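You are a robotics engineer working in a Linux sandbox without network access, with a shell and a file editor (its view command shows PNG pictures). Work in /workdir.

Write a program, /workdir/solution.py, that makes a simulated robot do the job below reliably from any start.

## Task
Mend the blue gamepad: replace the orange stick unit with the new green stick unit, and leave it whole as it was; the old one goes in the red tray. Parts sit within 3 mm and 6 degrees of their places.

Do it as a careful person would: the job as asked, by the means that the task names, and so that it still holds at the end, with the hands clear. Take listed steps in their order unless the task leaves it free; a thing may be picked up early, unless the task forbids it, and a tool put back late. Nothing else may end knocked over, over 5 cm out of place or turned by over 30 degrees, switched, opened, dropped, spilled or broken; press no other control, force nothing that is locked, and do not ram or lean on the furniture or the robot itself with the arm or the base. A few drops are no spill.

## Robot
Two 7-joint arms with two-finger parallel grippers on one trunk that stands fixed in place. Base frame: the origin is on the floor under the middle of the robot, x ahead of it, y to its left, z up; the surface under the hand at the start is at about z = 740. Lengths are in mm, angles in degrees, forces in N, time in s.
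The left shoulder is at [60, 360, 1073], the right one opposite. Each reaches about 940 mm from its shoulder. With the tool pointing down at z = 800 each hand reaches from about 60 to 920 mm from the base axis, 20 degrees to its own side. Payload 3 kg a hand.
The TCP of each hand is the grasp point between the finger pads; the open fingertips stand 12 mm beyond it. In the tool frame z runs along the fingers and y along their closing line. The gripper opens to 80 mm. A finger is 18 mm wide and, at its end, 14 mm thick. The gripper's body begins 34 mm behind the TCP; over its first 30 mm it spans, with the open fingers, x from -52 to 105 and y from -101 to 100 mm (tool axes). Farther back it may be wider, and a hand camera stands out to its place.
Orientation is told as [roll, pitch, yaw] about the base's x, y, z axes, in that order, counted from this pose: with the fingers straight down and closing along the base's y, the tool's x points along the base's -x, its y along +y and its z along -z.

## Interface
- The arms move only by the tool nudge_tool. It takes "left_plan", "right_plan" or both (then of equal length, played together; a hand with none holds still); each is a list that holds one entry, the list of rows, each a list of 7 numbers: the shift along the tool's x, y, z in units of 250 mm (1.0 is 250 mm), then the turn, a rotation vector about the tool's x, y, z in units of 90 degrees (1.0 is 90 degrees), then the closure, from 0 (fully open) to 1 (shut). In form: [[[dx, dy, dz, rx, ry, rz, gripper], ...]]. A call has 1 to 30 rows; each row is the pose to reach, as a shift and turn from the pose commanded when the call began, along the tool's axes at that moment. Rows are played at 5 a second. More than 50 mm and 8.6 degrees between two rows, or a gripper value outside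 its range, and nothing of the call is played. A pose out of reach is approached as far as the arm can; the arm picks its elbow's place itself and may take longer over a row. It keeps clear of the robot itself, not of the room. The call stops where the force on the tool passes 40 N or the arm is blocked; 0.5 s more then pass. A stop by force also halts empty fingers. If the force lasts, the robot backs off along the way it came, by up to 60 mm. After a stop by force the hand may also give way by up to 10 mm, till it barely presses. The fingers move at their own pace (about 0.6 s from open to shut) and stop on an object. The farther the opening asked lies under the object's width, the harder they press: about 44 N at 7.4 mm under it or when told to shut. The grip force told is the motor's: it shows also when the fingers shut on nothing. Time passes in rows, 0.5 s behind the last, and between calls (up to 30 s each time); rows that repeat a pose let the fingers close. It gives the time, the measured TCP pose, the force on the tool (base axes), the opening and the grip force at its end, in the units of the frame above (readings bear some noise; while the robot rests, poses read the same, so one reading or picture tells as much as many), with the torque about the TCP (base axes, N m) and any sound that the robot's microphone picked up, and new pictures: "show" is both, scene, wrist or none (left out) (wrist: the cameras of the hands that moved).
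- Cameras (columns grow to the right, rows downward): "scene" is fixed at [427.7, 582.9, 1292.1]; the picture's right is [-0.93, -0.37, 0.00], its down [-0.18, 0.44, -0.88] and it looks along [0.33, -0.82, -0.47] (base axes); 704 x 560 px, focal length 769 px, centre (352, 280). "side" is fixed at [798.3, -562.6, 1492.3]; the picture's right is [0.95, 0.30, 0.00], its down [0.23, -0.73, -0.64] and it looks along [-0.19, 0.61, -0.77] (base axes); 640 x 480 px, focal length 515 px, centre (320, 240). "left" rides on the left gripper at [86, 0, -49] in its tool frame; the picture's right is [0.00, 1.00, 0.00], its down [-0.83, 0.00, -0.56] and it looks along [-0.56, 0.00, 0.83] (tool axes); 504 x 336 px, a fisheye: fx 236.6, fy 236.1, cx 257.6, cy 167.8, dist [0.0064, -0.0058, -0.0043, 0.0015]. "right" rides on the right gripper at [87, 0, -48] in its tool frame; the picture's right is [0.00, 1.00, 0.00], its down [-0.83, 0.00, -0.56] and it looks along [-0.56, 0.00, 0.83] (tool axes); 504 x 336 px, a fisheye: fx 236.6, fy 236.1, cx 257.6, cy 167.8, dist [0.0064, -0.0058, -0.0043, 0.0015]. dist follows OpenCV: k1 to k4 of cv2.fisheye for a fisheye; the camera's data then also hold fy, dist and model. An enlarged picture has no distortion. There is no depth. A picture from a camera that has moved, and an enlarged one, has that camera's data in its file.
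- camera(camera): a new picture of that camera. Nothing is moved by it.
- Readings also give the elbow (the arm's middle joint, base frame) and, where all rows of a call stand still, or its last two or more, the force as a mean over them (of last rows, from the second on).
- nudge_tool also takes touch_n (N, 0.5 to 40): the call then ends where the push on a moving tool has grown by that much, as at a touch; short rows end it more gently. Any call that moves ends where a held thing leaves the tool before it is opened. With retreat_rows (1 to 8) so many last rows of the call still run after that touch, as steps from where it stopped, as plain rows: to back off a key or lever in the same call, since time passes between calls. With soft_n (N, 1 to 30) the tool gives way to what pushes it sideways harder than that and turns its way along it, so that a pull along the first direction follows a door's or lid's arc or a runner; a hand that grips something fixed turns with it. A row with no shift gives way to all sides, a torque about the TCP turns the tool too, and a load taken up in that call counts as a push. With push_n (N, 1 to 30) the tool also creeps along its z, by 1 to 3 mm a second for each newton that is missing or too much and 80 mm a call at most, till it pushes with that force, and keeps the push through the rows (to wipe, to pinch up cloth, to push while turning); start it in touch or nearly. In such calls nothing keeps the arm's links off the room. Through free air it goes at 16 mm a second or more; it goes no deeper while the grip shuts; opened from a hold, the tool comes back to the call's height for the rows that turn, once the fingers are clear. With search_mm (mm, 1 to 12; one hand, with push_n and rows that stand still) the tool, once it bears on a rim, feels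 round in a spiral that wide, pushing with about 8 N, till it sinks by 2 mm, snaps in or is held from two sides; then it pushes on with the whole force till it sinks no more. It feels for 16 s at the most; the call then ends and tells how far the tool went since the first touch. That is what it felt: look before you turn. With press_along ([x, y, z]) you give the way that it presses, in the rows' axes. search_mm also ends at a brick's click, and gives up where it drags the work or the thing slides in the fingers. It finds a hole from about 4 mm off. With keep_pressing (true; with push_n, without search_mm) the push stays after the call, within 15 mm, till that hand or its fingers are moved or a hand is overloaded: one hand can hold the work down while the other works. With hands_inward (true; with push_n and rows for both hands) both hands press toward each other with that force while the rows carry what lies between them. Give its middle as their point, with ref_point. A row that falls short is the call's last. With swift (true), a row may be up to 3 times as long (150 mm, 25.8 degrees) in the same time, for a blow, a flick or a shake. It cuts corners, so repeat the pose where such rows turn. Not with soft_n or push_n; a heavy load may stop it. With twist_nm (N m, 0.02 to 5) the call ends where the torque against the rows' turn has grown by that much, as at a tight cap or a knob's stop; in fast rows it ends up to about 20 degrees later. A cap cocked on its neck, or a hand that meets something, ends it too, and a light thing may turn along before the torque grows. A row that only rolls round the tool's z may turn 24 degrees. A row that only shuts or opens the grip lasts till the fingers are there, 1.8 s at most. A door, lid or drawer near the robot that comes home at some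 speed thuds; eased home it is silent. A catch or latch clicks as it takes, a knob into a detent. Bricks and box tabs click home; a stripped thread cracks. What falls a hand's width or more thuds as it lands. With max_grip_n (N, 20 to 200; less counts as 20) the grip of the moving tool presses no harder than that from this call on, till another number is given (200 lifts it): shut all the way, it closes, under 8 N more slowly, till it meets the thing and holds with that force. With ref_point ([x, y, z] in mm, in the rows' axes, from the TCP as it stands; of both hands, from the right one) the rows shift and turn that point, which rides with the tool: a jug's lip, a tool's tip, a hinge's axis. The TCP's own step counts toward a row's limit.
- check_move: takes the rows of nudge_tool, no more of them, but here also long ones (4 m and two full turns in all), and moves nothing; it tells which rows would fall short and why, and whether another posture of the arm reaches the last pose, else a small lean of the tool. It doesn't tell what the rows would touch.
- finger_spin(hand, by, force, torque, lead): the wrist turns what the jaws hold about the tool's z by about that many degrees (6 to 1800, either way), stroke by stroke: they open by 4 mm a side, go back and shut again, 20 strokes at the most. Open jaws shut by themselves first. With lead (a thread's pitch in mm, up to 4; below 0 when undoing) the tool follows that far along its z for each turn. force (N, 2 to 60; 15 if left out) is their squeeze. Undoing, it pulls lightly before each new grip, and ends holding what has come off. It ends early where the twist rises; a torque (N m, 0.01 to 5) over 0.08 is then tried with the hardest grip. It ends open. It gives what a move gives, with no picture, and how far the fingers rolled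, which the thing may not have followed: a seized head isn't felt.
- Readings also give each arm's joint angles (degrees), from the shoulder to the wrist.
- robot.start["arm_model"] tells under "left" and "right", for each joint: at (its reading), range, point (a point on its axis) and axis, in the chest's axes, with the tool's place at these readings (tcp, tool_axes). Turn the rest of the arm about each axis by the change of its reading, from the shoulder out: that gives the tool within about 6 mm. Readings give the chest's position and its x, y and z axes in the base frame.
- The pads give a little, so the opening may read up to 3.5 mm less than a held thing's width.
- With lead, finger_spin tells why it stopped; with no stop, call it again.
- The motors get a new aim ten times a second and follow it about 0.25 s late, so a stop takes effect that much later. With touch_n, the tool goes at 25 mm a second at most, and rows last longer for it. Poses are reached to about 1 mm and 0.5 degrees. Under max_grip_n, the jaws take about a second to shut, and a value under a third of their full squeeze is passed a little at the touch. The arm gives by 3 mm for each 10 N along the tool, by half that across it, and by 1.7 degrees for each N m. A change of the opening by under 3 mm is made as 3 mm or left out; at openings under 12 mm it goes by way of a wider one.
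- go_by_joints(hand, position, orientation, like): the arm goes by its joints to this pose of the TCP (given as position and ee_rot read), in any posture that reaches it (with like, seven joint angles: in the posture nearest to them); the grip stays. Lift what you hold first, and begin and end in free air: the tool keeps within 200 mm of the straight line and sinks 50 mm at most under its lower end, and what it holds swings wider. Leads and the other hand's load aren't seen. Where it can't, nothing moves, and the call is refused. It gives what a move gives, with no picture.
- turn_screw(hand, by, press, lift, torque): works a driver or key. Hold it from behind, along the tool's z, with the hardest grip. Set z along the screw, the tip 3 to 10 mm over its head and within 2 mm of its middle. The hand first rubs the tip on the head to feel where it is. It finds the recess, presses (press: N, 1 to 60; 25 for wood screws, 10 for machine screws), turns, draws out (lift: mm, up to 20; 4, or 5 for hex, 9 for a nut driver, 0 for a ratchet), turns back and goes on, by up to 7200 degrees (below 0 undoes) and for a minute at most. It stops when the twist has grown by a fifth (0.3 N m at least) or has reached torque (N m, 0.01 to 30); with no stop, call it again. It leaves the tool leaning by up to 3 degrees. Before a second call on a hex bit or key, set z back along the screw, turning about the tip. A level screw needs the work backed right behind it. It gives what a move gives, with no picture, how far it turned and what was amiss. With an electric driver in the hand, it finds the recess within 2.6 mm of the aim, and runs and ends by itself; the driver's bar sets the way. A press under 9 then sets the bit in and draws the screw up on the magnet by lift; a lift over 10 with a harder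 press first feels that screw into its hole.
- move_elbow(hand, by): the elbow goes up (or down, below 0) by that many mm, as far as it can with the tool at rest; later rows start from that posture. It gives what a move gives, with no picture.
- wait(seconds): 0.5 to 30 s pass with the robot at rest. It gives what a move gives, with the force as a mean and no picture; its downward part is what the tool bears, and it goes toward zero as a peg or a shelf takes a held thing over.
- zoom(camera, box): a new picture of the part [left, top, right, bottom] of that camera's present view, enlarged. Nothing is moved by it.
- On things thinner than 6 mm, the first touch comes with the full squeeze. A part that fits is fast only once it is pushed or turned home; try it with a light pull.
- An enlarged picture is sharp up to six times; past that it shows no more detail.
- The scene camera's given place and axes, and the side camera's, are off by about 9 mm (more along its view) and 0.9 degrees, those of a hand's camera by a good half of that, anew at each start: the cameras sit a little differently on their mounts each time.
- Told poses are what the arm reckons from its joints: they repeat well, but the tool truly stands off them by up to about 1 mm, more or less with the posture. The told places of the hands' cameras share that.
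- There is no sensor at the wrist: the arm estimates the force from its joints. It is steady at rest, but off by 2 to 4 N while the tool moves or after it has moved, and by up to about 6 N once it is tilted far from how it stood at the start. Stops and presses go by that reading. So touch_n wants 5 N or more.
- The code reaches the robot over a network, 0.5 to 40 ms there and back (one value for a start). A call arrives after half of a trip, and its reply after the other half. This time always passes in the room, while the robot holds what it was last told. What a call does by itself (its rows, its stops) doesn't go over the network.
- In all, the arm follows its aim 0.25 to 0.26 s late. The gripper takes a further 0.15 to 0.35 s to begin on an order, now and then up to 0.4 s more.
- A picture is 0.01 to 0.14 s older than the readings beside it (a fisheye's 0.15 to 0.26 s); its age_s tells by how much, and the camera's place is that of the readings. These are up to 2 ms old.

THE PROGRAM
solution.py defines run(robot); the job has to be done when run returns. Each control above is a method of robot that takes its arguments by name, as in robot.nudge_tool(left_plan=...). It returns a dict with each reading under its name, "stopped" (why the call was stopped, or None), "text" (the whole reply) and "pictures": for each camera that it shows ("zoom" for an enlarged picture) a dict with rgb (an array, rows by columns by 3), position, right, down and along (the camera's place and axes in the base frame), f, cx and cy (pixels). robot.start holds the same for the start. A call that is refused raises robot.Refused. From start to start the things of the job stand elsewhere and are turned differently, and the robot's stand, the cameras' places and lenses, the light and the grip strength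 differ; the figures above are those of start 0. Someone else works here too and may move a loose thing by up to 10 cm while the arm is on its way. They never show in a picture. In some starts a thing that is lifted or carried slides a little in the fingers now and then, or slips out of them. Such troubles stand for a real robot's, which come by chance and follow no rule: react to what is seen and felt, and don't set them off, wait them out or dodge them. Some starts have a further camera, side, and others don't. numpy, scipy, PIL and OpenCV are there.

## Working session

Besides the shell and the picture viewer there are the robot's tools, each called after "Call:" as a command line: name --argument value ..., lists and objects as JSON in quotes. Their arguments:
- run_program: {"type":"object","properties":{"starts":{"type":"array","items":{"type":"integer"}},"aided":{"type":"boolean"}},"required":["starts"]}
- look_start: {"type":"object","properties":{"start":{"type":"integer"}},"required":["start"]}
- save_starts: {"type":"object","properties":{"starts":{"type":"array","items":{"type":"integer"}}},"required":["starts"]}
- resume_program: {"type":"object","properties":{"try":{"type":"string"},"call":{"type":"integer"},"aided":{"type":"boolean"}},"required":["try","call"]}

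Start 0 reads:
time_s: 0.0
left_position: [514.3, 166.1, 1054.6]
left_ee_rot: [0.0, 0.0, 0.0]
left_ft_force: [0.0, 0.0, 0.0]
left_ft_torque: [0.0, 0.0, 0.0]
left_opening: 80.0
left_finger_force: 0.0
left_joint angles: [17.8, -8.1, 5.2, 130.4, 0.9, 57.7, 22.5]
left_elbow: [92.9, 342.1, 1396.8]
right_position: [632.2, -270.4, 1045.2]
right_ee_rot: [0.0, 0.0, 0.0]
right_ft_force: [0.0, 0.0, 0.0]
right_ft_torque: [0.0, 0.0, 0.0]
right_opening: 80.0
right_finger_force: 0.0
right_joint angles: [5.0, 6.7, 4.1, 113.9, -0.6, 59.3, 9.3]
right_elbow: [178.0, -344.1, 1377.0]
chest position: [-0.1, -0.0, 1073.1]
chest axes: [[1.0, 0.0, 0.0], [0.0, 1.0, 0.0], [0.0, 0.0, 1.0]]
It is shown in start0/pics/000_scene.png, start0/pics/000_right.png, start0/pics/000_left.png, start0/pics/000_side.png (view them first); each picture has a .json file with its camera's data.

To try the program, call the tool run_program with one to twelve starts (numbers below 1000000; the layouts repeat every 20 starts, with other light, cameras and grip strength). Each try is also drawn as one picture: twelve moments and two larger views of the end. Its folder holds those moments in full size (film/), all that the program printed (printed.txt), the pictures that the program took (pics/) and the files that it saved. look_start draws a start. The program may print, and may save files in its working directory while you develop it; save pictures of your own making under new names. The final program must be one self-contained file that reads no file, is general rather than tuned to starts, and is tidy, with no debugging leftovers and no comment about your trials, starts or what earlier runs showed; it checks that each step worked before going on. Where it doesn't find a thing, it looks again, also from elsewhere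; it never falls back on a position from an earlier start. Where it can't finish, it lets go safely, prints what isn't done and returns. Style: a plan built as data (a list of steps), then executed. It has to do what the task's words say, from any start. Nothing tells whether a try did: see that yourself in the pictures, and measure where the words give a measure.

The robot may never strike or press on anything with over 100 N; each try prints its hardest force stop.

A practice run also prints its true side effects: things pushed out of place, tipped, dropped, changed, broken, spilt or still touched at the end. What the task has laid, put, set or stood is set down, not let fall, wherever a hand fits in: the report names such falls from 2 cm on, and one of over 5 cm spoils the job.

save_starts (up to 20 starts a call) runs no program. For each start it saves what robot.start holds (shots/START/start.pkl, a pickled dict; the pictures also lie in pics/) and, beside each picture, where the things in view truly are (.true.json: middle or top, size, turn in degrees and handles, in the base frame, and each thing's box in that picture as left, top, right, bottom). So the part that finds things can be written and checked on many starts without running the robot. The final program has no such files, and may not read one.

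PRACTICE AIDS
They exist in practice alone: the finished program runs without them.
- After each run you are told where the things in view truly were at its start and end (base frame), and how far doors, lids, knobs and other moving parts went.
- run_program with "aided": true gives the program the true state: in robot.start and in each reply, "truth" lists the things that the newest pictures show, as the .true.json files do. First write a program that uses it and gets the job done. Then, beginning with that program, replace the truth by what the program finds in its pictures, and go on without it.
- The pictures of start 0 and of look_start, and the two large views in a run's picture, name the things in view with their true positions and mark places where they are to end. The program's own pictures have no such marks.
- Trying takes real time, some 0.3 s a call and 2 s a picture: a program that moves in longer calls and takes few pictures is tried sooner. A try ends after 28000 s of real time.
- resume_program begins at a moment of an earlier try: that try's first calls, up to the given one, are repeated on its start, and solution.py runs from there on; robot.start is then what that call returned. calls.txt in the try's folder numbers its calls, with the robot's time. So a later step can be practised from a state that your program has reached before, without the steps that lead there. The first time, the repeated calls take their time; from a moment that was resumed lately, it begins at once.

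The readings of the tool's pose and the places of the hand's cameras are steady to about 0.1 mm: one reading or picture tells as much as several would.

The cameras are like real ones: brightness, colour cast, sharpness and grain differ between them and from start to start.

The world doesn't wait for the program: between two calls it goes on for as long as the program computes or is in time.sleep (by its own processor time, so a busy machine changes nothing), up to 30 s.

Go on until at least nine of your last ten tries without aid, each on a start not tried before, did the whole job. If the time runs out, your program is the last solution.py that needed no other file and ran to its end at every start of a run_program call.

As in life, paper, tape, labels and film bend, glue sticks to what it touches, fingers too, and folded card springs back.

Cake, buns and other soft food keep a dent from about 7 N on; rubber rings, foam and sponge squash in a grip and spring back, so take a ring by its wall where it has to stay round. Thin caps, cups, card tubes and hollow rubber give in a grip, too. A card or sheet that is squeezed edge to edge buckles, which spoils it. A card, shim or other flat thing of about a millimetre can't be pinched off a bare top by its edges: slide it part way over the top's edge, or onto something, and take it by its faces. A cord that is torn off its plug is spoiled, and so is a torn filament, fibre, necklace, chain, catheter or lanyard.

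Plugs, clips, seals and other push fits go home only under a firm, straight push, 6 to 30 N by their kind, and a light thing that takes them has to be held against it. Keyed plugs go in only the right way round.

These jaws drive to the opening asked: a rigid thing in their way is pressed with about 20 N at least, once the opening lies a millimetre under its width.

```bash
cd /workdir; ls -laR . | head -50; cat start0/pics/*.json; nproc; python3 -V; python3 -c "import cv2, numpy, scipy; print(cv2.__version__, numpy.__version__, scipy.__version__)"
```

```text
.:
total 16
drwxr-xr-x  4 agent agent 4096 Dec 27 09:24 .
drwxr-xr-x 22 root  root  4096 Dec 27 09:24 ..
drwxr-xr-x  2 agent agent 4096 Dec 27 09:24 pics
drwxr-xr-x  3 agent agent 4096 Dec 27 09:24 start0

./pics:
total 8
drwxr-xr-x 2 agent agent 4096 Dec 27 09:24 .
drwxr-xr-x 4 agent agent 4096 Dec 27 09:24 ..

./start0:
total 12
drwxr-xr-x 3 agent agent 4096 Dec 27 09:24 .
drwxr-xr-x 4 agent agent 4096 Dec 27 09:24 ..
drwxr-xr-x 2 agent agent 4096 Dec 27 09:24 pics

./start0/pics:
total 1600
drwxr-xr-x 2 agent agent   4096 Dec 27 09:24 .
drwxr-xr-x 3 agent agent   4096 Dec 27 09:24 ..
-rw-r--r-- 1 agent agent    270 Jan  1  1970 000_left.json
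-rw-r--r-- 1 agent agent 279277 Jan  1  1970 000_left.png
-rw-r--r-- 1 agent agent    271 Jan  1  1970 000_right.json
-rw-r--r-- 1 agent agent 245740 Jan  1  1970 000_right.png
-rw-r--r-- 1 agent agent    197 Jan  1  1970 000_scene.json
-rw-r--r-- 1 agent agent 581393 Jan  1  1970 000_scene.png
-rw-r--r-- 1 agent agent    195 Jan  1  1970 000_side.json
-rw-r--r-- 1 agent agent 502087 Jan  1  1970 000_side.png
{"position": [428.7, 166.3, 1103.7], "right": [0.0003, 1.0, 0.0016], "down": [0.8275, -0.0011, 0.5615], "along": [0.5615, 0.0012, -0.8275], "f": 236.6, "cx": 257.6, "cy": 167.8, "fy": 236.1, "dist": [0.0064, -0.0058, -0.0043, 0.0015], "model": "fisheye", "age_s": 0.234}{"position": [545.9, -269.9, 1093.8], "right": [0.0003, 1.0, 0.0009], "down": [0.8273, -0.0007, 0.5618], "along": [0.5618, 0.0006, -0.8273], "f": 236.6, "cx": 257.6, "cy": 167.8, "fy": 236.1, "dist": [0.0064, -0.0058, -0.0043, 0.0015], "model": "fisheye", "age_s": 0.205}{"position": [427.7, 582.9, 1292.1], "right": [-0.9283, -0.3719, 0.0], "down": [-0.1762, 0.4397, -0.8807], "along": [0.3275, -0.8175, -0.4737], "f": 769.3, "cx": 352.0, "cy": 280.0, "age_s": 0.063}{"position": [798.3, -562.6, 1492.3], "right": [0.9549, 0.297, 0.0], "down": [0.2276, -0.7318, -0.6424], "along": [-0.1908, 0.6134, -0.7664], "f": 515.0, "cx": 320.0, "cy": 240.0, "age_s": 0.102}2
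Python 3.13.15
4.12.0 2.3.5 1.16.1
```

View /workdir/start0/pics/000_scene.png

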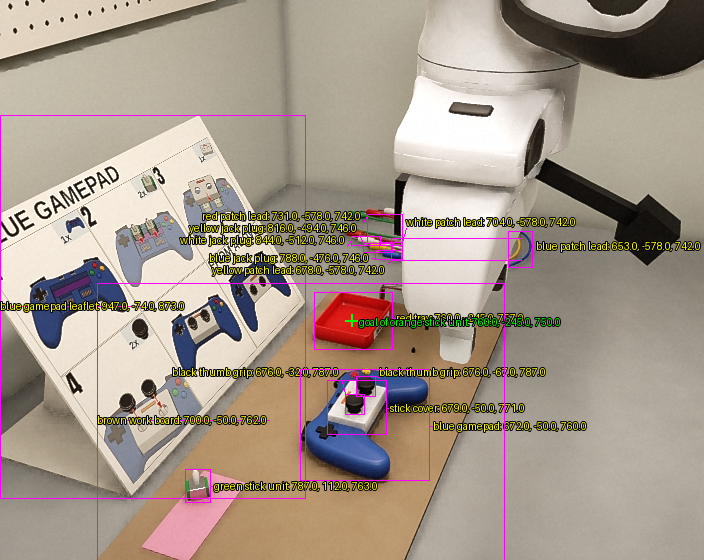

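View /workdir/start0/pics/000_right.png

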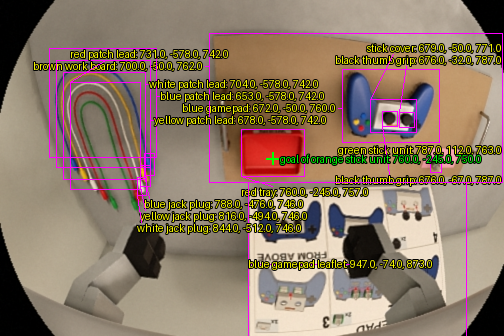

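View /workdir/start0/pics/000_left.png

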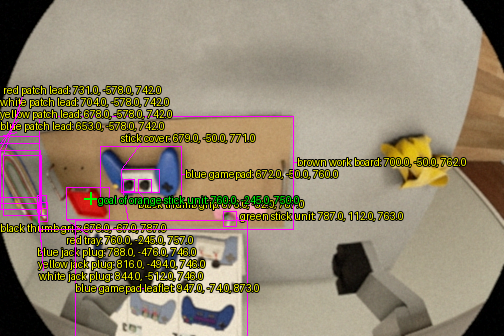

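View /workdir/start0/pics/000_side.png

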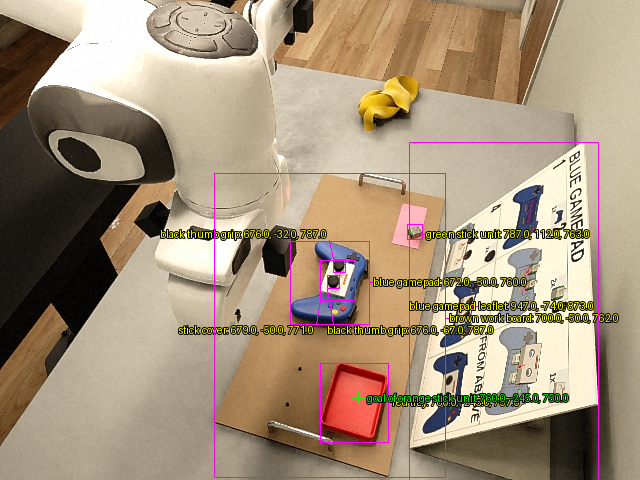

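Call:
save_starts --starts '[0,1,2,3,4,5,6,7,8,9,10,11,12,13,14,15,16,17,18,19]'

```text
shots/0: start.pkl, pics/000_scene.true.json, pics/000_right.true.json, pics/000_left.true.json, pics/000_side.true.json
shots/1: start.pkl, pics/000_scene.true.json, pics/000_right.true.json, pics/000_left.true.json, pics/000_side.true.json
shots/2: start.pkl, pics/000_scene.true.json, pics/000_right.true.json, pics/000_left.true.json, pics/000_side.true.json
shots/3: start.pkl, pics/000_scene.true.json, pics/000_right.true.json, pics/000_left.true.json, pics/000_side.true.json
shots/4: start.pkl, pics/000_scene.true.json, pics/000_right.true.json, pics/000_left.true.json, pics/000_side.true.json
shots/5: start.pkl, pics/000_scene.true.json, pics/000_right.true.json, pics/000_left.true.json, pics/000_side.true.json
shots/6: start.pkl, pics/000_scene.true.json, pics/000_right.true.json, pics/000_left.true.json, pics/000_side.true.json
shots/7: start.pkl, pics/000_scene.true.json, pics/000_right.true.json, pics/000_left.true.json, pics/000_side.true.json
shots/8: start.pkl, pics/000_scene.true.json, pics/000_right.true.json, pics/000_left.true.json, pics/000_side.true.json
shots/9: start.pkl, pics/000_scene.true.json, pics/000_right.true.json, pics/000_left.true.json, pics/000_side.true.json
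shots/10: start.pkl, pics/000_scene.true.json, pics/000_right.true.json, pics/000_left.true.json, pics/000_side.true.json
shots/11: start.pkl, pics/000_scene.true.json, pics/000_right.true.json, pics/000_left.true.json, pics/000_side.true.json
shots/12: start.pkl, pics/000_scene.true.json, pics/000_right.true.json, pics/000_left.true.json, pics/000_side.true.json
shots/13: start.pkl, pics/000_scene.true.json, pics/000_right.true.json, pics/000_left.true.json, pics/000_side.true.json
shots/14: start.pkl, pics/000_scene.true.json, pics/000_right.true.json, pics/000_left.true.json, pics/000_side.true.json
shots/15: start.pkl, pics/000_scene.true.json, pics/000_right.true.json, pics/000_left.true.json, pics/000_side.true.json
shots/16: start.pkl, pics/000_scene.true.json, pics/000_right.true.json, pics/000_left.true.json, pics/000_side.true.json
shots/17: start.pkl, pics/000_scene.true.json, pics/000_right.true.json, pics/000_left.true.json, pics/000_side.true.json
shots/18: start.pkl, pics/000_scene.true.json, pics/000_right.true.json, pics/000_left.true.json, pics/000_side.true.json
shots/19: start.pkl, pics/000_scene.true.json, pics/000_right.true.json, pics/000_left.true.json, pics/000_side.true.json
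```

```bash
cd /workdir; ls -R shots/0; cat shots/0/pics/000_right.true.json; echo; python3 -c "
import pickle
d=pickle.load(open('shots/0/start.pkl','rb'))
for k,v in d.items():
    if k=='pictures':
        for c,p in v.items(): print(c,{a:(b.shape if a=='rgb' else b) for a,b in p.items()})
    else: print(k,':',v)
"
```

```text
shots/0:
pics
start.pkl

shots/0/pics:
000_left.json
000_left.png
000_left.true.json
000_right.json
000_right.png
000_right.true.json
000_scene.json
000_scene.png
000_scene.true.json
000_side.json
000_side.png
000_side.true.json
{"time_s": 0.0, "things": [{"name": "green stick unit", "centre": [787.0, 112.0, 763.0], "size": [22.0, 18.0, 31.0], "yaw": 38.0, "tilt": 0, "foot_top_z": [748.0, 779.0], "box": [430, 158, 441, 172]}, {"name": "black thumb grip", "centre": [676.0, -32.0, 787.0], "size": [21.0, 21.0, 16.0], "yaw": -90.0, "tilt": 0, "foot_top_z": [778.0, 795.0], "box": [399, 112, 414, 127]}, {"name": "black thumb grip", "centre": [676.0, -67.0, 787.0], "size": [21.0, 21.0, 16.0], "yaw": -90.0, "tilt": 0, "foot_top_z": [778.0, 795.0], "box": [382, 111, 397, 126]}, {"name": "stick cover", "centre": [679.0, -50.0, 771.0], "size": [70.0, 44.0, 19.0], "yaw": -90.0, "tilt": 0, "foot_top_z": [761.0, 780.0], "box": [370, 99, 416, 132]}, {"name": "mend tray", "top": [760.0, -245.0, 750.0], "size": [94.0, 74.0], "yaw": -90.0}, {"name": "red tray", "centre": [760.0, -245.0, 757.0], "size": [100.0, 80.0, 22.0], "yaw": -90.0, "tilt": 0, "foot_top_z": [746.0, 768.0], "box": [241, 129, 304, 176]}, {"name": "blue gamepad", "centre": [672.0, -50.0, 760.0], "size": [162.0, 107.0, 29.0], "yaw": -90.0, "tilt": 0, "foot_top_z": [746.0, 775.0], "box": [342, 69, 439, 142]}, {"name": "brown work board", "centre": [700.0, -50.0, 762.0], "size": [560.0, 260.0, 43.0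], "yaw": -90.0, "tilt": 0, "foot_top_z": [740.0, 783.0], "box": [209, 33, 502, 182]}, {"name": "blue jack plug", "centre": [788.0, -476.0, 746.0], "size": [12.0, 12.0, 50.0], "yaw": -90.0, "tilt": 90, "foot_top_z": [740.0, 752.0], "box": [144, 153, 154, 175]}, {"name": "yellow jack plug", "centre": [816.0, -494.0, 746.0], "size": [12.0, 12.0, 50.0], "yaw": -90.0, "tilt": 90, "foot_top_z": [740.0, 752.0], "box": [140, 165, 150, 186]}, {"name": "blue gamepad leaflet", "centre": [947.0, -74.0, 873.0], "size": [420.0, 193.0, 265.0], "yaw": -90.0, "tilt": 0, "foot_top_z": [740.0, 1005.0], "box": [248, 182, 466, 342]}, {"name": "blue patch lead", "centre": [653.0, -578.0, 742.0], "corners": [[612.0, -501.0, 742.0], [608.0, -652.0, 742.0], [765.0, -680.0, 746.0], [765.0, -476.0, 746.0]], "top_z": 746.0, "box": [49, 48, 156, 157]}, {"name": "yellow patch lead", "centre": [678.0, -578.0, 742.0], "corners": [[618.0, -521.0, 742.0], [617.0, -636.0, 742.0], [793.0, -662.0, 746.0], [793.0, -494.0, 746.0]], "top_z": 746.0, "box": [56, 60, 150, 167]}, {"name": "white patch lead", "centre": [704.0, -578.0, 742.0], "corners": [[629.0, -533.0, 742.0], [634.0, -625.0, 742.0], [821.0, -644.0, 746.0], [821.0, -512.0, 746.0]], "top_z": 746.0, "box": [63, 72, 145, 179]}, {"name": "white jack plug", "centre": [844.0, -512.0, 746.0], "size": [12.0, 12.0, 50.0], "yaw": -90.0, "tilt": 90, "foot_top_z": [740.0, 752.0], "box": [137, 177, 146, 195]}, {"name": "red patch lead", "centre": [731.0, -578.0, 742.0], "corners": [[643.0, -547.0, 742.0], [643.0, -609.0, 742.0], [850.0, -626.0, 746.0], [850.0, -530.0, 746.0]], "top_z": 746.0, "box": [70, 82, 140, 189]}]}
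stopped : None
text : time_s: 0.0
left_position: [514.3, 166.1, 1054.6]
left_ee_rot: [0.0, 0.0, 0.0]
left_ft_force: [0.0, 0.0, 0.0]
left_ft_torque: [0.0, 0.0, 0.0]
left_opening: 80.0
left_finger_force: 0.0
left_joint angles: [17.8, -8.1, 5.2, 130.4, 0.9, 57.7, 22.5]
left_elbow: [92.9, 342.1, 1396.8]
right_position: [632.2, -270.4, 1045.2]
right_ee_rot: [0.0, 0.0, 0.0]
right_ft_force: [0.0, 0.0, 0.0]
right_ft_torque: [0.0, 0.0, 0.0]
right_opening: 80.0
right_finger_force: 0.0
right_joint angles: [5.0, 6.7, 4.1, 113.9, -0.6, 59.3, 9.3]
right_elbow: [178.0, -344.1, 1377.0]
chest position: [-0.1, -0.0, 1073.1]
chest axes: [[1.0, 0.0, 0.0], [0.0, 1.0, 0.0], [0.0, 0.0, 1.0]]
time_s : 0.0
left_position : [514.3, 166.1, 1054.6]
left_ee_rot : [0.0, 0.0, 0.0]
left_ft_force : [0.0, 0.0, 0.0]
left_ft_torque : [0.0, 0.0, 0.0]
left_opening : 80.0
left_finger_force : 0.0
left_joint angles : [17.8, -8.1, 5.2, 130.4, 0.9, 57.7, 22.5]
left_elbow : [92.9, 342.1, 1396.8]
right_position : [632.2, -270.4, 1045.2]
right_ee_rot : [0.0, 0.0, 0.0]
right_ft_force : [0.0, 0.0, 0.0]
right_ft_torque : [0.0, 0.0, 0.0]
right_opening : 80.0
right_finger_force : 0.0
right_joint angles : [5.0, 6.7, 4.1, 113.9, -0.6, 59.3, 9.3]
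right_elbow : [178.0, -344.1, 1377.0]
chest position : [-0.1, -0.0, 1073.1]
chest axes : [[1.0, 0.0, 0.0], [0.0, 1.0, 0.0], [0.0, 0.0, 1.0]]
scene {'position': array([ 427.7,  582.9, 1292.1]), 'right': array([-0.9283, -0.3719,  0.    ]), 'down': array([-0.1762,  0.4397, -0.8807]), 'along': array([ 0.3275, -0.8175, -0.4737]), 'f': 769.3, 'cx': 352.0, 'cy': 280.0, 'age_s': 0.063, 'rgb': (560, 704, 3)}
right {'position': array([ 545.9, -269.9, 1093.8]), 'right': array([3.e-04, 1.e+00, 9.e-04]), 'down': array([ 8.273e-01, -7.000e-04,  5.618e-01]), 'along': array([ 5.618e-01,  6.000e-04, -8.273e-01]), 'f': 236.6, 'cx': 257.6, 'cy': 167.8, 'fy': 236.1, 'dist': array([ 0.0064, -0.0058, -0.0043,  0.0015]), 'model': 'fisheye', 'age_s': 0.205, 'rgb': (336, 504, 3)}
left {'position': array([ 428.7,  166.3, 1103.7]), 'right': array([3.0e-04, 1.0e+00, 1.6e-03]), 'down': array([ 0.8275, -0.0011,  0.5615]), 'along': array([ 0.5615,  0.0012, -0.8275]), 'f': 236.6, 'cx': 257.6, 'cy': 167.8, 'fy': 236.1, 'dist': array([ 0.0064, -0.0058, -0.0043,  0.0015]), 'model': 'fisheye', 'age_s': 0.234, 'rgb': (336, 504, 3)}
side {'position': array([ 798.3, -562.6, 1492.3]), 'right': array([0.9549, 0.297 , 0.    ]), 'down': array([ 0.2276, -0.7318, -0.6424]), 'along': array([-0.1908,  0.6134, -0.7664]), 'f': 515.0, 'cx': 320.0, 'cy': 240.0, 'age_s': 0.102, 'rgb': (480, 640, 3)}
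arm_model : {'left': {'at': [17.79, -8.08, 5.21, 130.4, 0.85, 57.67, 22.46], 'range': [[-164.0, 164.0], [-99.0, 99.0], [-164.0, 164.0], [6.0, 174.0], [-164.0, 164.0], [-33.0, 179.0], [-209.0, 119.0]], 'point': [[60.0, 360.0, 0.0], [60.0, 360.0, 0.0], [17.7, 373.6, 312.9], [92.9, 341.6, 324.4], [432.9, 199.5, 188.6], [432.9, 199.5, 188.6], [514.2, 165.9, 81.6]], 'axis': [[0.0, 0.0, -1.0], [0.3056, 0.9522, 0.0], [0.1338, -0.0429, -0.9901], [0.3899, 0.9208, 0.0127], [-0.7805, 0.3231, 0.5351], [0.3826, 0.9239, 0.0002], [0.0003, -0.0003, 1.0]], 'slides': [False, False, False, False, False, False, False], 'tcp': [514.2, 165.9, -18.4], 'tool_axes': [[-1.0, 0.0005, 0.0003], [0.0005, 1.0, 0.0003], [-0.0003, 0.0003, -1.0]]}, 'right': {'at': [4.98, 6.75, 4.07, 113.92, -0.56, 59.35, 9.33], 'range': [[-164.0, 164.0], [-99.0, 99.0], [-164.0, 164.0], [6.0, 174.0], [-164.0, 164.0], [-33.0, 179.0], [-209.0, 119.0]], 'point': [[60.0, -360.0, 0.0], [60.0, -360.0, 0.0], [97.0, -356.8, 313.8], [177.9, -343.9, 304.1], [545.5, -284.4, 179.3], [545.5, -284.4, 179.3], [632.4, -270.2, 72.3]], 'axis': [[0.0, 0.0, 1.0], [-0.0868, 0.9962, 0.0], [0.1171, 0.0102, 0.9931], [-0.1568, 0.9876, 0.0083], [0.849, 0.1391, -0.5098], [-0.1617, 0.9868, -0.0001], [0.0, -0.0001, -1.0]], 'slides': [False, False, False, False, False, False, False], 'tcp': [632.4, -270.2, -27.7], 'tool_axes': [[-1.0, 0.0004, 0.0], [0.0004, 1.0, -0.0001], [0.0, -0.0001, -1.0]]}}
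```

```bash
cd /workdir; cat > summ.py <<'E'
import pickle, json, glob, numpy as np
for s in range(20):
    d=pickle.load(open(f'shots/{s}/start.pkl','rb'))
    th={}
    for f in sorted(glob.glob(f'shots/{s}/pics/*.true.json')):
        for t in json.load(open(f))['things']:
            th[(t['name'],tuple(t.get('centre',t.get('top',[]))))]=t
    print('==',s,list(d['pictures']),d['left_position'],d['left_ee_rot'],d['right_position'],d['right_ee_rot'],d['chest position'])
    for (n,c),t in sorted(th.items()):
        print('   ',n,c,t.get('size'),t.get('yaw'),t.get('tilt'),t.get('foot_top_z'))
E
python3 summ.py | grep -v -e patch -e jack
```

```text
== 0 ['scene', 'right', 'left', 'side'] [514.3, 166.1, 1054.6] [0.0, 0.0, 0.0] [632.2, -270.4, 1045.2] [0.0, 0.0, 0.0] [-0.1, -0.0, 1073.1]
    black thumb grip (676.0, -67.0, 787.0) [21.0, 21.0, 16.0] -90.0 0 [778.0, 795.0]
    black thumb grip (676.0, -32.0, 787.0) [21.0, 21.0, 16.0] -90.0 0 [778.0, 795.0]
    blue gamepad (672.0, -50.0, 760.0) [162.0, 107.0, 29.0] -90.0 0 [746.0, 775.0]
    blue gamepad leaflet (947.0, -74.0, 873.0) [420.0, 193.0, 265.0] -90.0 0 [740.0, 1005.0]
    brown work board (700.0, -50.0, 762.0) [560.0, 260.0, 43.0] -90.0 0 [740.0, 783.0]
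    green stick unit (787.0, 112.0, 763.0) [22.0, 18.0, 31.0] 38.0 0 [748.0, 779.0]
    mend tray (760.0, -245.0, 750.0) [94.0, 74.0] -90.0 None None
    red tray (760.0, -245.0, 757.0) [100.0, 80.0, 22.0] -90.0 0 [746.0, 768.0]
    stick cover (679.0, -50.0, 771.0) [70.0, 44.0, 19.0] -90.0 0 [761.0, 780.0]
== 1 ['scene', 'right', 'left', 'side'] [521.6, 134.5, 1067.1] [0.0, 0.0, 0.0] [510.8, -348.7, 1014.0] [0.0, 0.0, 0.1] [0.1, 0.1, 1073.0]
    black thumb grip (626.0, -167.0, 787.0) [21.0, 21.0, 16.0] -90.0 0 [778.0, 795.0]
    black thumb grip (626.0, -132.0, 787.0) [21.0, 21.0, 16.0] -90.0 0 [778.0, 795.0]
    blue gamepad (622.0, -150.0, 760.0) [162.0, 107.0, 29.0] -90.0 0 [746.0, 775.0]
    brown work board (650.0, -150.0, 762.0) [560.0, 260.0, 43.0] -90.0 0 [740.0, 783.0]
    green stick unit (772.0, 44.0, 761.0) [22.0, 18.0, 31.0] -173.0 0 [746.0, 777.0]
    mend tray (710.0, -345.0, 750.0) [94.0, 74.0] -90.0 None None
    red tray (710.0, -345.0, 757.0) [100.0, 80.0, 22.0] -90.0 0 [746.0, 768.0]
    stick cover (629.0, -150.0, 771.0) [70.0, 44.0, 19.0] -90.0 0 [761.0, 780.0]
    yellow cloth (599.0, 401.0, 763.0) None None None None
== 2 ['scene', 'right', 'left', 'side'] [492.7, 248.6, 1098.4] [0.0, -0.1, 0.0] [600.6, -152.7, 1086.7] [0.0, 0.0, 0.0] [0.1, -0.1, 1072.9]
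    black thumb grip (676.0, 83.0, 787.0) [21.0, 21.0, 16.0] -90.0 0 [778.0, 795.0]
    black thumb grip (676.0, 118.0, 787.0) [21.0, 21.0, 16.0] -90.0 0 [778.0, 795.0]
    blue gamepad (671.0, 100.0, 760.0) [162.0, 107.0, 29.0] -90.0 0 [746.0, 775.0]
    brown work board (700.0, 100.0, 762.0) [560.0, 260.0, 43.0] -90.0 0 [740.0, 783.0]
    green stick unit (759.0, 45.0, 761.0) [22.0, 18.0, 31.0] -22.0 0 [746.0, 777.0]
    mend tray (760.0, -95.0, 750.0) [94.0, 74.0] -90.0 None None
    red tray (760.0, -95.0, 757.0) [100.0, 80.0, 22.0] -90.0 0 [746.0, 768.0]
    stick cover (679.0, 100.0, 771.0) [70.0, 44.0, 19.0] -90.0 0 [761.0, 780.0]
== 3 ['scene', 'right', 'left', 'side'] [528.8, 186.7, 1009.3] [0.0, 0.0, 0.0] [552.6, -275.6, 1095.2] [0.0, 0.0, 0.0] [-0.1, -0.0, 1072.9]
    black thumb grip (676.0, -17.0, 787.0) [21.0, 21.0, 16.0] -90.0 0 [778.0, 795.0]
    black thumb grip (676.0, 18.0, 787.0) [21.0, 21.0, 16.0] -90.0 0 [778.0, 795.0]
    blue gamepad (672.0, 0.0, 760.0) [162.0, 107.0, 29.0] -90.0 0 [746.0, 775.0]
    brown work board (700.0, 0.0, 762.0) [560.0, 260.0, 43.0] -90.0 0 [740.0, 783.0]
    green stick unit (804.0, 178.0, 763.0) [22.0, 18.0, 31.0] 61.0 8 [746.0, 780.0]
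    mend tray (760.0, -195.0, 750.0) [94.0, 74.0] -90.0 None None
    red tray (760.0, -195.0, 757.0) [100.0, 80.0, 22.0] -90.0 0 [746.0, 768.0]
    stick cover (679.0, 0.0, 771.0) [70.0, 44.0, 19.0] -90.0 0 [761.0, 780.0]
== 4 ['scene', 'right', 'left', 'side'] [550.9, 167.8, 999.1] [0.0, 0.0, 0.0] [522.2, -386.0, 1056.5] [0.0, 0.0, 0.0] [-0.0, -0.0, 1072.9]
    black thumb grip (676.0, -117.0, 787.0) [21.0, 21.0, 16.0] -90.0 0 [778.0, 795.0]
    black thumb grip (676.0, -82.0, 787.0) [21.0, 21.0, 16.0] -90.0 0 [778.0, 795.0]
    blue gamepad (672.0, -100.0, 760.0) [162.0, 107.0, 29.0] -90.0 0 [746.0, 775.0]
    brown work board (700.0, -100.0, 762.0) [560.0, 260.0, 43.0] -90.0 0 [740.0, 783.0]
    green stick unit (817.0, 111.0, 761.0) [22.0, 18.0, 31.0] 168.0 0 [746.0, 777.0]
    mend tray (760.0, -295.0, 750.0) [94.0, 74.0] -90.0 None None
    red tray (760.0, -295.0, 757.0) [100.0, 80.0, 22.0] -90.0 0 [746.0, 768.0]
    stick cover (679.0, -100.0, 771.0) [70.0, 44.0, 19.0] -90.0 0 [761.0, 780.0]
    yellow cloth (649.0, 451.0, 763.0) None None None None
== 5 ['scene', 'right', 'left', 'side'] [580.2, 214.7, 1036.8] [0.0, 0.0, 0.1] [471.4, -238.5, 1093.9] [0.0, 0.0, 0.1] [-0.0, -0.1, 1072.8]
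    black thumb grip (626.0, -17.0, 787.0) [21.0, 21.0, 16.0] -90.0 0 [778.0, 795.0]
    black thumb grip (626.0, 18.0, 787.0) [21.0, 21.0, 16.0] -90.0 0 [778.0, 795.0]
    blue gamepad (622.0, 0.0, 760.0) [162.0, 107.0, 29.0] -90.0 0 [746.0, 775.0]
    brown work board (650.0, 0.0, 762.0) [560.0, 260.0, 43.0] -90.0 0 [740.0, 783.0]
    green stick unit (660.0, 113.0, 761.0) [22.0, 18.0, 31.0] -145.0 0 [746.0, 777.0]
    mend tray (710.0, -195.0, 750.0) [94.0, 74.0] -90.0 None None
    red tray (710.0, -195.0, 757.0) [100.0, 80.0, 22.0] -90.0 0 [746.0, 768.0]
    stick cover (629.0, 0.0, 771.0) [70.0, 44.0, 19.0] -90.0 0 [761.0, 780.0]
    yellow cloth (599.0, 552.0, 763.0) None None None None
== 6 ['scene', 'right', 'left', 'side'] [540.7, 303.4, 1082.8] [0.0, 0.0, 0.0] [502.5, -139.1, 1078.1] [0.0, 0.0, 0.0] [-0.0, 0.0, 1073.0]
    black thumb grip (626.0, 33.0, 787.0) [21.0, 21.0, 16.0] -90.0 0 [778.0, 795.0]
    black thumb grip (626.0, 68.0, 787.0) [21.0, 21.0, 16.0] -90.0 0 [778.0, 795.0]
    blue gamepad (622.0, 50.0, 760.0) [162.0, 107.0, 29.0] -90.0 0 [746.0, 775.0]
    brown work board (650.0, 50.0, 762.0) [560.0, 260.0, 43.0] -90.0 0 [740.0, 783.0]
    green stick unit (777.0, 193.0, 761.0) [22.0, 18.0, 31.0] 45.0 0 [746.0, 777.0]
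    mend tray (710.0, -145.0, 750.0) [94.0, 74.0] -90.0 None None
    red tray (710.0, -145.0, 757.0) [100.0, 80.0, 22.0] -90.0 0 [746.0, 768.0]
    stick cover (629.0, 50.0, 771.0) [70.0, 44.0, 19.0] -90.0 0 [761.0, 780.0]
    yellow cloth (599.0, 601.0, 763.0) None None None None
== 7 ['scene', 'right', 'left', 'side'] [549.4, 101.7, 1003.9] [0.1, 0.1, 0.0] [476.6, -327.8, 1054.8] [0.0, 0.0, 0.0] [-0.1, -0.0, 1073.0]
    black thumb grip (626.0, -117.0, 787.0) [21.0, 21.0, 16.0] -90.0 0 [778.0, 795.0]
    black thumb grip (626.0, -82.0, 787.0) [21.0, 21.0, 16.0] -90.0 0 [778.0, 795.0]
    blue gamepad (622.0, -100.0, 760.0) [162.0, 107.0, 29.0] -90.0 0 [746.0, 775.0]
    brown work board (650.0, -100.0, 762.0) [560.0, 260.0, 43.0] -90.0 0 [740.0, 783.0]
    green stick unit (755.0, 105.0, 763.0) [22.0, 18.0, 31.0] 45.0 7 [746.0, 780.0]
    mend tray (710.0, -295.0, 750.0) [94.0, 74.0] -90.0 None None
    red tray (710.0, -295.0, 757.0) [100.0, 80.0, 22.0] -90.0 0 [746.0, 768.0]
    stick cover (629.0, -100.0, 771.0) [70.0, 44.0, 19.0] -90.0 0 [761.0, 780.0]
    yellow cloth (599.0, 452.0, 763.0) None None None None
== 8 ['scene', 'right', 'left', 'side'] [630.9, 285.1, 1021.7] [0.0, 0.1, 0.0] [530.0, -217.5, 1071.3] [0.0, 0.0, 0.0] [0.1, 0.0, 1072.9]
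    black thumb grip (626.0, 33.0, 787.0) [21.0, 21.0, 16.0] -90.0 0 [778.0, 795.0]
    black thumb grip (626.0, 68.0, 787.0) [21.0, 21.0, 16.0] -90.0 0 [778.0, 795.0]
    blue gamepad (622.0, 50.0, 760.0) [162.0, 107.0, 29.0] -90.0 0 [746.0, 775.0]
    blue gamepad leaflet (907.0, 25.0, 873.0) [420.0, 193.0, 265.0] -89.0 0 [740.0, 1005.0]
    brown work board (650.0, 50.0, 762.0) [560.0, 260.0, 43.0] -90.0 0 [740.0, 783.0]
    green stick unit (698.0, 62.0, 761.0) [22.0, 18.0, 31.0] 86.0 0 [746.0, 777.0]
    mend tray (710.0, -145.0, 750.0) [94.0, 74.0] -90.0 None None
    red tray (710.0, -145.0, 757.0) [100.0, 80.0, 22.0] -90.0 0 [746.0, 768.0]
    stick cover (629.0, 50.0, 771.0) [70.0, 44.0, 19.0] -90.0 0 [761.0, 780.0]
    yellow cloth (599.0, 601.0, 763.0) None None None None
== 9 ['scene', 'right', 'left', 'side'] [473.3, 219.3, 1089.4] [0.0, -0.1, 0.1] [605.0, -188.1, 1058.4] [0.0, 0.0, 0.0] [0.0, -0.0, 1073.2]
    black thumb grip (726.0, 33.0, 787.0) [21.0, 21.0, 16.0] -90.0 0 [778.0, 795.0]
    black thumb grip (726.0, 68.0, 787.0) [21.0, 21.0, 16.0] -90.0 0 [778.0, 795.0]
    blue gamepad (722.0, 50.0, 760.0) [162.0, 107.0, 29.0] -90.0 0 [746.0, 775.0]
    brown work board (750.0, 50.0, 762.0) [560.0, 260.0, 43.0] -90.0 0 [740.0, 783.0]
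    green stick unit (739.0, 257.0, 761.0) [22.0, 18.0, 31.0] -125.0 0 [746.0, 777.0]
    mend tray (810.0, -145.0, 750.0) [94.0, 74.0] -90.0 None None
    red tray (810.0, -145.0, 757.0) [100.0, 80.0, 22.0] -90.0 0 [746.0, 768.0]
    stick cover (729.0, 50.0, 771.0) [70.0, 44.0, 19.0] -90.0 0 [761.0, 780.0]
== 10 ['scene', 'right', 'left', 'side'] [525.8, 177.2, 1063.4] [-0.1, -0.1, 0.0] [509.0, -216.0, 994.1] [0.0, 0.0, 0.1] [-0.1, -0.0, 1073.1]
    black thumb grip (676.0, -17.0, 787.0) [21.0, 21.0, 16.0] -90.0 0 [778.0, 795.0]
    black thumb grip (676.0, 18.0, 787.0) [21.0, 21.0, 16.0] -90.0 0 [778.0, 795.0]
    blue gamepad (672.0, 0.0, 760.0) [162.0, 107.0, 29.0] -90.0 0 [746.0, 775.0]
    brown work board (700.0, 0.0, 762.0) [560.0, 260.0, 43.0] -90.0 0 [740.0, 783.0]
    green stick unit (839.0, 188.0, 759.0) [22.0, 18.0, 31.0] -17.0 23 [740.0, 778.0]
    mend tray (760.0, -195.0, 750.0) [94.0, 74.0] -90.0 None None
    red tray (760.0, -195.0, 757.0) [100.0, 80.0, 22.0] -90.0 0 [746.0, 768.0]
    stick cover (679.0, 0.0, 771.0) [70.0, 44.0, 19.0] -90.0 0 [761.0, 780.0]
== 11 ['scene', 'right', 'left', 'side'] [583.7, 251.7, 1091.3] [0.0, 0.0, 0.0] [530.7, -158.5, 1022.3] [0.0, 0.0, 0.1] [-0.1, -0.1, 1073.1]
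    black thumb grip (676.0, 33.0, 787.0) [21.0, 21.0, 16.0] -90.0 0 [778.0, 795.0]
    black thumb grip (676.0, 68.0, 787.0) [21.0, 21.0, 16.0] -90.0 0 [778.0, 795.0]
    blue gamepad (672.0, 50.0, 760.0) [162.0, 107.0, 29.0] -90.0 0 [746.0, 775.0]
    brown work board (700.0, 50.0, 762.0) [560.0, 260.0, 43.0] -90.0 0 [740.0, 783.0]
    green stick unit (727.0, 182.0, 761.0) [22.0, 18.0, 31.0] -130.0 0 [746.0, 777.0]
    mend tray (760.0, -145.0, 750.0) [94.0, 74.0] -90.0 None None
    red tray (760.0, -145.0, 757.0) [100.0, 80.0, 22.0] -90.0 0 [746.0, 768.0]
    stick cover (679.0, 50.0, 771.0) [70.0, 44.0, 19.0] -90.0 0 [761.0, 780.0]
== 12 ['scene', 'right', 'left', 'side'] [657.3, 129.8, 997.8] [0.0, 0.0, 0.0] [459.7, -286.2, 1048.5] [0.0, 0.0, 0.1] [0.0, -0.2, 1072.8]
    black thumb grip (626.0, -117.0, 787.0) [21.0, 21.0, 16.0] -90.0 0 [778.0, 795.0]
    black thumb grip (626.0, -82.0, 787.0) [21.0, 21.0, 16.0] -90.0 0 [778.0, 795.0]
    blue gamepad (622.0, -100.0, 760.0) [162.0, 107.0, 29.0] -90.0 0 [746.0, 775.0]
    blue gamepad leaflet (904.0, -75.0, 873.0) [420.0, 193.0, 265.0] -92.0 0 [740.0, 1005.0]
    brown work board (650.0, -100.0, 762.0) [560.0, 260.0, 43.0] -90.0 0 [740.0, 783.0]
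    green stick unit (722.0, -137.0, 761.0) [22.0, 18.0, 31.0] -173.0 0 [746.0, 777.0]
    mend tray (710.0, -295.0, 750.0) [94.0, 74.0] -90.0 None None
    red tray (710.0, -295.0, 757.0) [100.0, 80.0, 22.0] -90.0 0 [746.0, 768.0]
    stick cover (629.0, -100.0, 771.0) [70.0, 44.0, 19.0] -90.0 0 [761.0, 780.0]
    yellow cloth (599.0, 452.0, 763.0) None None None None
== 13 ['scene', 'right', 'left', 'side'] [577.9, 138.2, 1062.0] [0.0, 0.0, 0.1] [444.4, -262.2, 1059.6] [0.0, 0.0, 0.1] [-0.2, -0.0, 1073.0]
    black thumb grip (626.0, -67.0, 787.0) [21.0, 21.0, 16.0] -90.0 0 [778.0, 795.0]
    black thumb grip (626.0, -32.0, 787.0) [21.0, 21.0, 16.0] -90.0 0 [778.0, 795.0]
    blue gamepad (622.0, -50.0, 760.0) [162.0, 107.0, 29.0] -90.0 0 [746.0, 775.0]
    blue gamepad leaflet (896.0, -31.0, 873.0) [420.0, 193.0, 265.0] -90.0 0 [740.0, 1005.0]
    brown work board (650.0, -50.0, 762.0) [560.0, 260.0, 43.0] -90.0 0 [740.0, 783.0]
    green stick unit (706.0, 32.0, 761.0) [22.0, 18.0, 31.0] 75.0 0 [746.0, 777.0]
    mend tray (710.0, -245.0, 750.0) [94.0, 74.0] -90.0 None None
    red tray (710.0, -245.0, 757.0) [100.0, 80.0, 22.0] -90.0 0 [746.0, 768.0]
    stick cover (629.0, -50.0, 771.0) [70.0, 44.0, 19.0] -90.0 0 [761.0, 780.0]
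== 14 ['scene', 'right', 'left', 'side'] [633.3, 226.6, 1006.4] [0.0, 0.0, 0.0] [520.7, -167.7, 1060.2] [0.0, 0.0, 0.0] [-0.0, -0.1, 1073.2]
    black thumb grip (626.0, 33.0, 787.0) [21.0, 21.0, 16.0] -90.0 0 [778.0, 795.0]
    black thumb grip (626.0, 68.0, 787.0) [21.0, 21.0, 16.0] -90.0 0 [778.0, 795.0]
    blue gamepad (622.0, 50.0, 760.0) [162.0, 107.0, 29.0] -90.0 0 [746.0, 775.0]
    blue gamepad leaflet (901.0, -7.0, 873.0) [420.0, 193.0, 265.0] -90.0 0 [740.0, 1005.0]
    brown work board (650.0, 50.0, 762.0) [560.0, 260.0, 43.0] -90.0 0 [740.0, 783.0]
    green stick unit (738.0, 61.0, 761.0) [22.0, 18.0, 31.0] 27.0 0 [746.0, 777.0]
    mend tray (710.0, -145.0, 750.0) [94.0, 74.0] -90.0 None None
    red tray (710.0, -145.0, 757.0) [100.0, 80.0, 22.0] -90.0 0 [746.0, 768.0]
    stick cover (629.0, 50.0, 771.0) [70.0, 44.0, 19.0] -90.0 0 [761.0, 780.0]
    yellow cloth (599.0, 601.0, 763.0) None None None None
== 15 ['scene', 'right', 'left', 'side'] [597.3, 264.9, 995.8] [0.0, 0.0, 0.0] [519.1, -261.1, 1087.5] [-0.1, 0.0, 0.2] [0.2, 0.1, 1073.0]
    black thumb grip (626.0, -17.0, 787.0) [21.0, 21.0, 16.0] -90.0 0 [778.0, 795.0]
    black thumb grip (626.0, 18.0, 787.0) [21.0, 21.0, 16.0] -90.0 0 [778.0, 795.0]
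    blue gamepad (622.0, 0.0, 760.0) [162.0, 107.0, 29.0] -90.0 0 [746.0, 775.0]
    blue gamepad leaflet (920.0, 64.0, 873.0) [420.0, 193.0, 265.0] -89.0 0 [740.0, 1005.0]
    brown work board (650.0, 0.0, 762.0) [560.0, 260.0, 43.0] -90.0 0 [740.0, 783.0]
    green stick unit (793.0, 99.0, 758.0) [22.0, 18.0, 31.0] -50.0 16 [740.0, 777.0]
    mend tray (710.0, -195.0, 750.0) [94.0, 74.0] -90.0 None None
    red tray (710.0, -195.0, 757.0) [100.0, 80.0, 22.0] -90.0 0 [746.0, 768.0]
    stick cover (629.0, 0.0, 771.0) [70.0, 44.0, 19.0] -90.0 0 [761.0, 780.0]
    yellow cloth (599.0, 552.0, 763.0) None None None None
== 16 ['scene', 'right', 'left', 'side'] [624.1, 206.1, 1036.3] [0.0, 0.0, 0.1] [592.3, -310.6, 1061.6] [0.0, 0.1, 0.1] [-0.1, 0.1, 1073.1]
    black thumb grip (626.0, -67.0, 787.0) [21.0, 21.0, 16.0] -90.0 0 [778.0, 795.0]
    black thumb grip (626.0, -32.0, 787.0) [21.0, 21.0, 16.0] -90.0 0 [778.0, 795.0]
    blue gamepad (622.0, -50.0, 760.0) [162.0, 107.0, 29.0] -90.0 0 [746.0, 775.0]
    blue gamepad leaflet (912.0, -32.0, 873.0) [420.0, 193.0, 265.0] -92.0 0 [740.0, 1005.0]
    brown work board (650.0, -50.0, 762.0) [560.0, 260.0, 43.0] -90.0 0 [740.0, 783.0]
    green stick unit (687.0, 158.0, 761.0) [22.0, 18.0, 31.0] -64.0 0 [746.0, 777.0]
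    mend tray (710.0, -245.0, 750.0) [94.0, 74.0] -90.0 None None
    red tray (710.0, -245.0, 757.0) [100.0, 80.0, 22.0] -90.0 0 [746.0, 768.0]
    stick cover (629.0, -50.0, 771.0) [70.0, 44.0, 19.0] -90.0 0 [761.0, 780.0]
    yellow cloth (599.0, 502.0, 763.0) None None None None
== 17 ['scene', 'right', 'left', 'side'] [568.3, 207.7, 1030.0] [0.0, 0.0, 0.0] [550.9, -267.2, 1073.2] [0.0, 0.0, 0.0] [0.1, 0.1, 1072.9]
    black thumb grip (626.0, -17.0, 787.0) [21.0, 21.0, 16.0] -90.0 0 [778.0, 795.0]
    black thumb grip (626.0, 18.0, 787.0) [21.0, 21.0, 16.0] -90.0 0 [778.0, 795.0]
    blue gamepad (622.0, 0.0, 760.0) [162.0, 107.0, 29.0] -90.0 0 [746.0, 775.0]
    blue gamepad leaflet (919.0, 5.0, 873.0) [420.0, 193.0, 265.0] -92.0 0 [740.0, 1005.0]
    brown work board (650.0, 0.0, 762.0) [560.0, 260.0, 43.0] -90.0 0 [740.0, 783.0]
    green stick unit (654.0, 181.0, 761.0) [22.0, 18.0, 31.0] 15.0 0 [746.0, 777.0]
    mend tray (710.0, -195.0, 750.0) [94.0, 74.0] -90.0 None None
    red tray (710.0, -195.0, 757.0) [100.0, 80.0, 22.0] -90.0 0 [746.0, 768.0]
    stick cover (629.0, 0.0, 771.0) [70.0, 44.0, 19.0] -90.0 0 [761.0, 780.0]
    yellow cloth (599.0, 551.0, 763.0) None None None None
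== 18 ['scene', 'right', 'left', 'side'] [658.5, 147.9, 1097.6] [0.0, 0.0, 0.0] [457.1, -241.5, 1044.4] [0.0, 0.0, 0.0] [-0.1, -0.1, 1072.9]
    black thumb grip (726.0, -67.0, 787.0) [21.0, 21.0, 16.0] -90.0 0 [778.0, 795.0]
    black thumb grip (726.0, -32.0, 787.0) [21.0, 21.0, 16.0] -90.0 0 [778.0, 795.0]
    blue gamepad (722.0, -50.0, 760.0) [162.0, 107.0, 29.0] -90.0 0 [746.0, 775.0]
    brown work board (750.0, -50.0, 762.0) [560.0, 260.0, 43.0] -90.0 0 [740.0, 783.0]
    green stick unit (823.0, -67.0, 761.0) [22.0, 18.0, 31.0] 78.0 0 [746.0, 777.0]
    mend tray (810.0, -245.0, 750.0) [94.0, 74.0] -90.0 None None
    stick cover (729.0, -50.0, 771.0) [70.0, 44.0, 19.0] -90.0 0 [761.0, 780.0]
== 19 ['scene', 'right', 'left', 'side'] [530.8, 208.6, 1027.1] [0.0, -0.1, 0.1] [530.9, -170.1, 1011.9] [-0.1, 0.0, 0.1] [0.0, 0.1, 1072.9]
    black thumb grip (626.0, -17.0, 787.0) [21.0, 21.0, 16.0] -90.0 0 [778.0, 795.0]
    black thumb grip (626.0, 18.0, 787.0) [21.0, 21.0, 16.0] -90.0 0 [778.0, 795.0]
    blue gamepad (622.0, 0.0, 760.0) [162.0, 107.0, 29.0] -90.0 0 [746.0, 775.0]
    brown work board (650.0, 0.0, 762.0) [560.0, 260.0, 43.0] -90.0 0 [740.0, 783.0]
    green stick unit (658.0, 155.0, 761.0) [22.0, 18.0, 31.0] 120.0 0 [746.0, 777.0]
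    mend tray (710.0, -195.0, 750.0) [94.0, 74.0] -90.0 None None
    red tray (710.0, -195.0, 757.0) [100.0, 80.0, 22.0] -90.0 0 [746.0, 768.0]
    stick cover (629.0, 0.0, 771.0) [70.0, 44.0, 19.0] -90.0 0 [761.0, 780.0]
    yellow cloth (599.0, 552.0, 763.0) None None None None
```

```bash
cd /workdir; python3 -c "
from PIL import Image
import os
for cam,sz in (('scene',(470,374)),('right',(504,336)),('left',(504,336))):
    im=Image.new('RGB',(sz[0]*4,sz[1]*5))
    for s in range(20):
        im.paste(Image.open(f'shots/{s}/pics/000_{cam}.png').resize(sz),((s%4)*sz[0],(s//4)*sz[1]))
    im.save(f'pics/all_{cam}.png')
"
```

```text
(no output)
```

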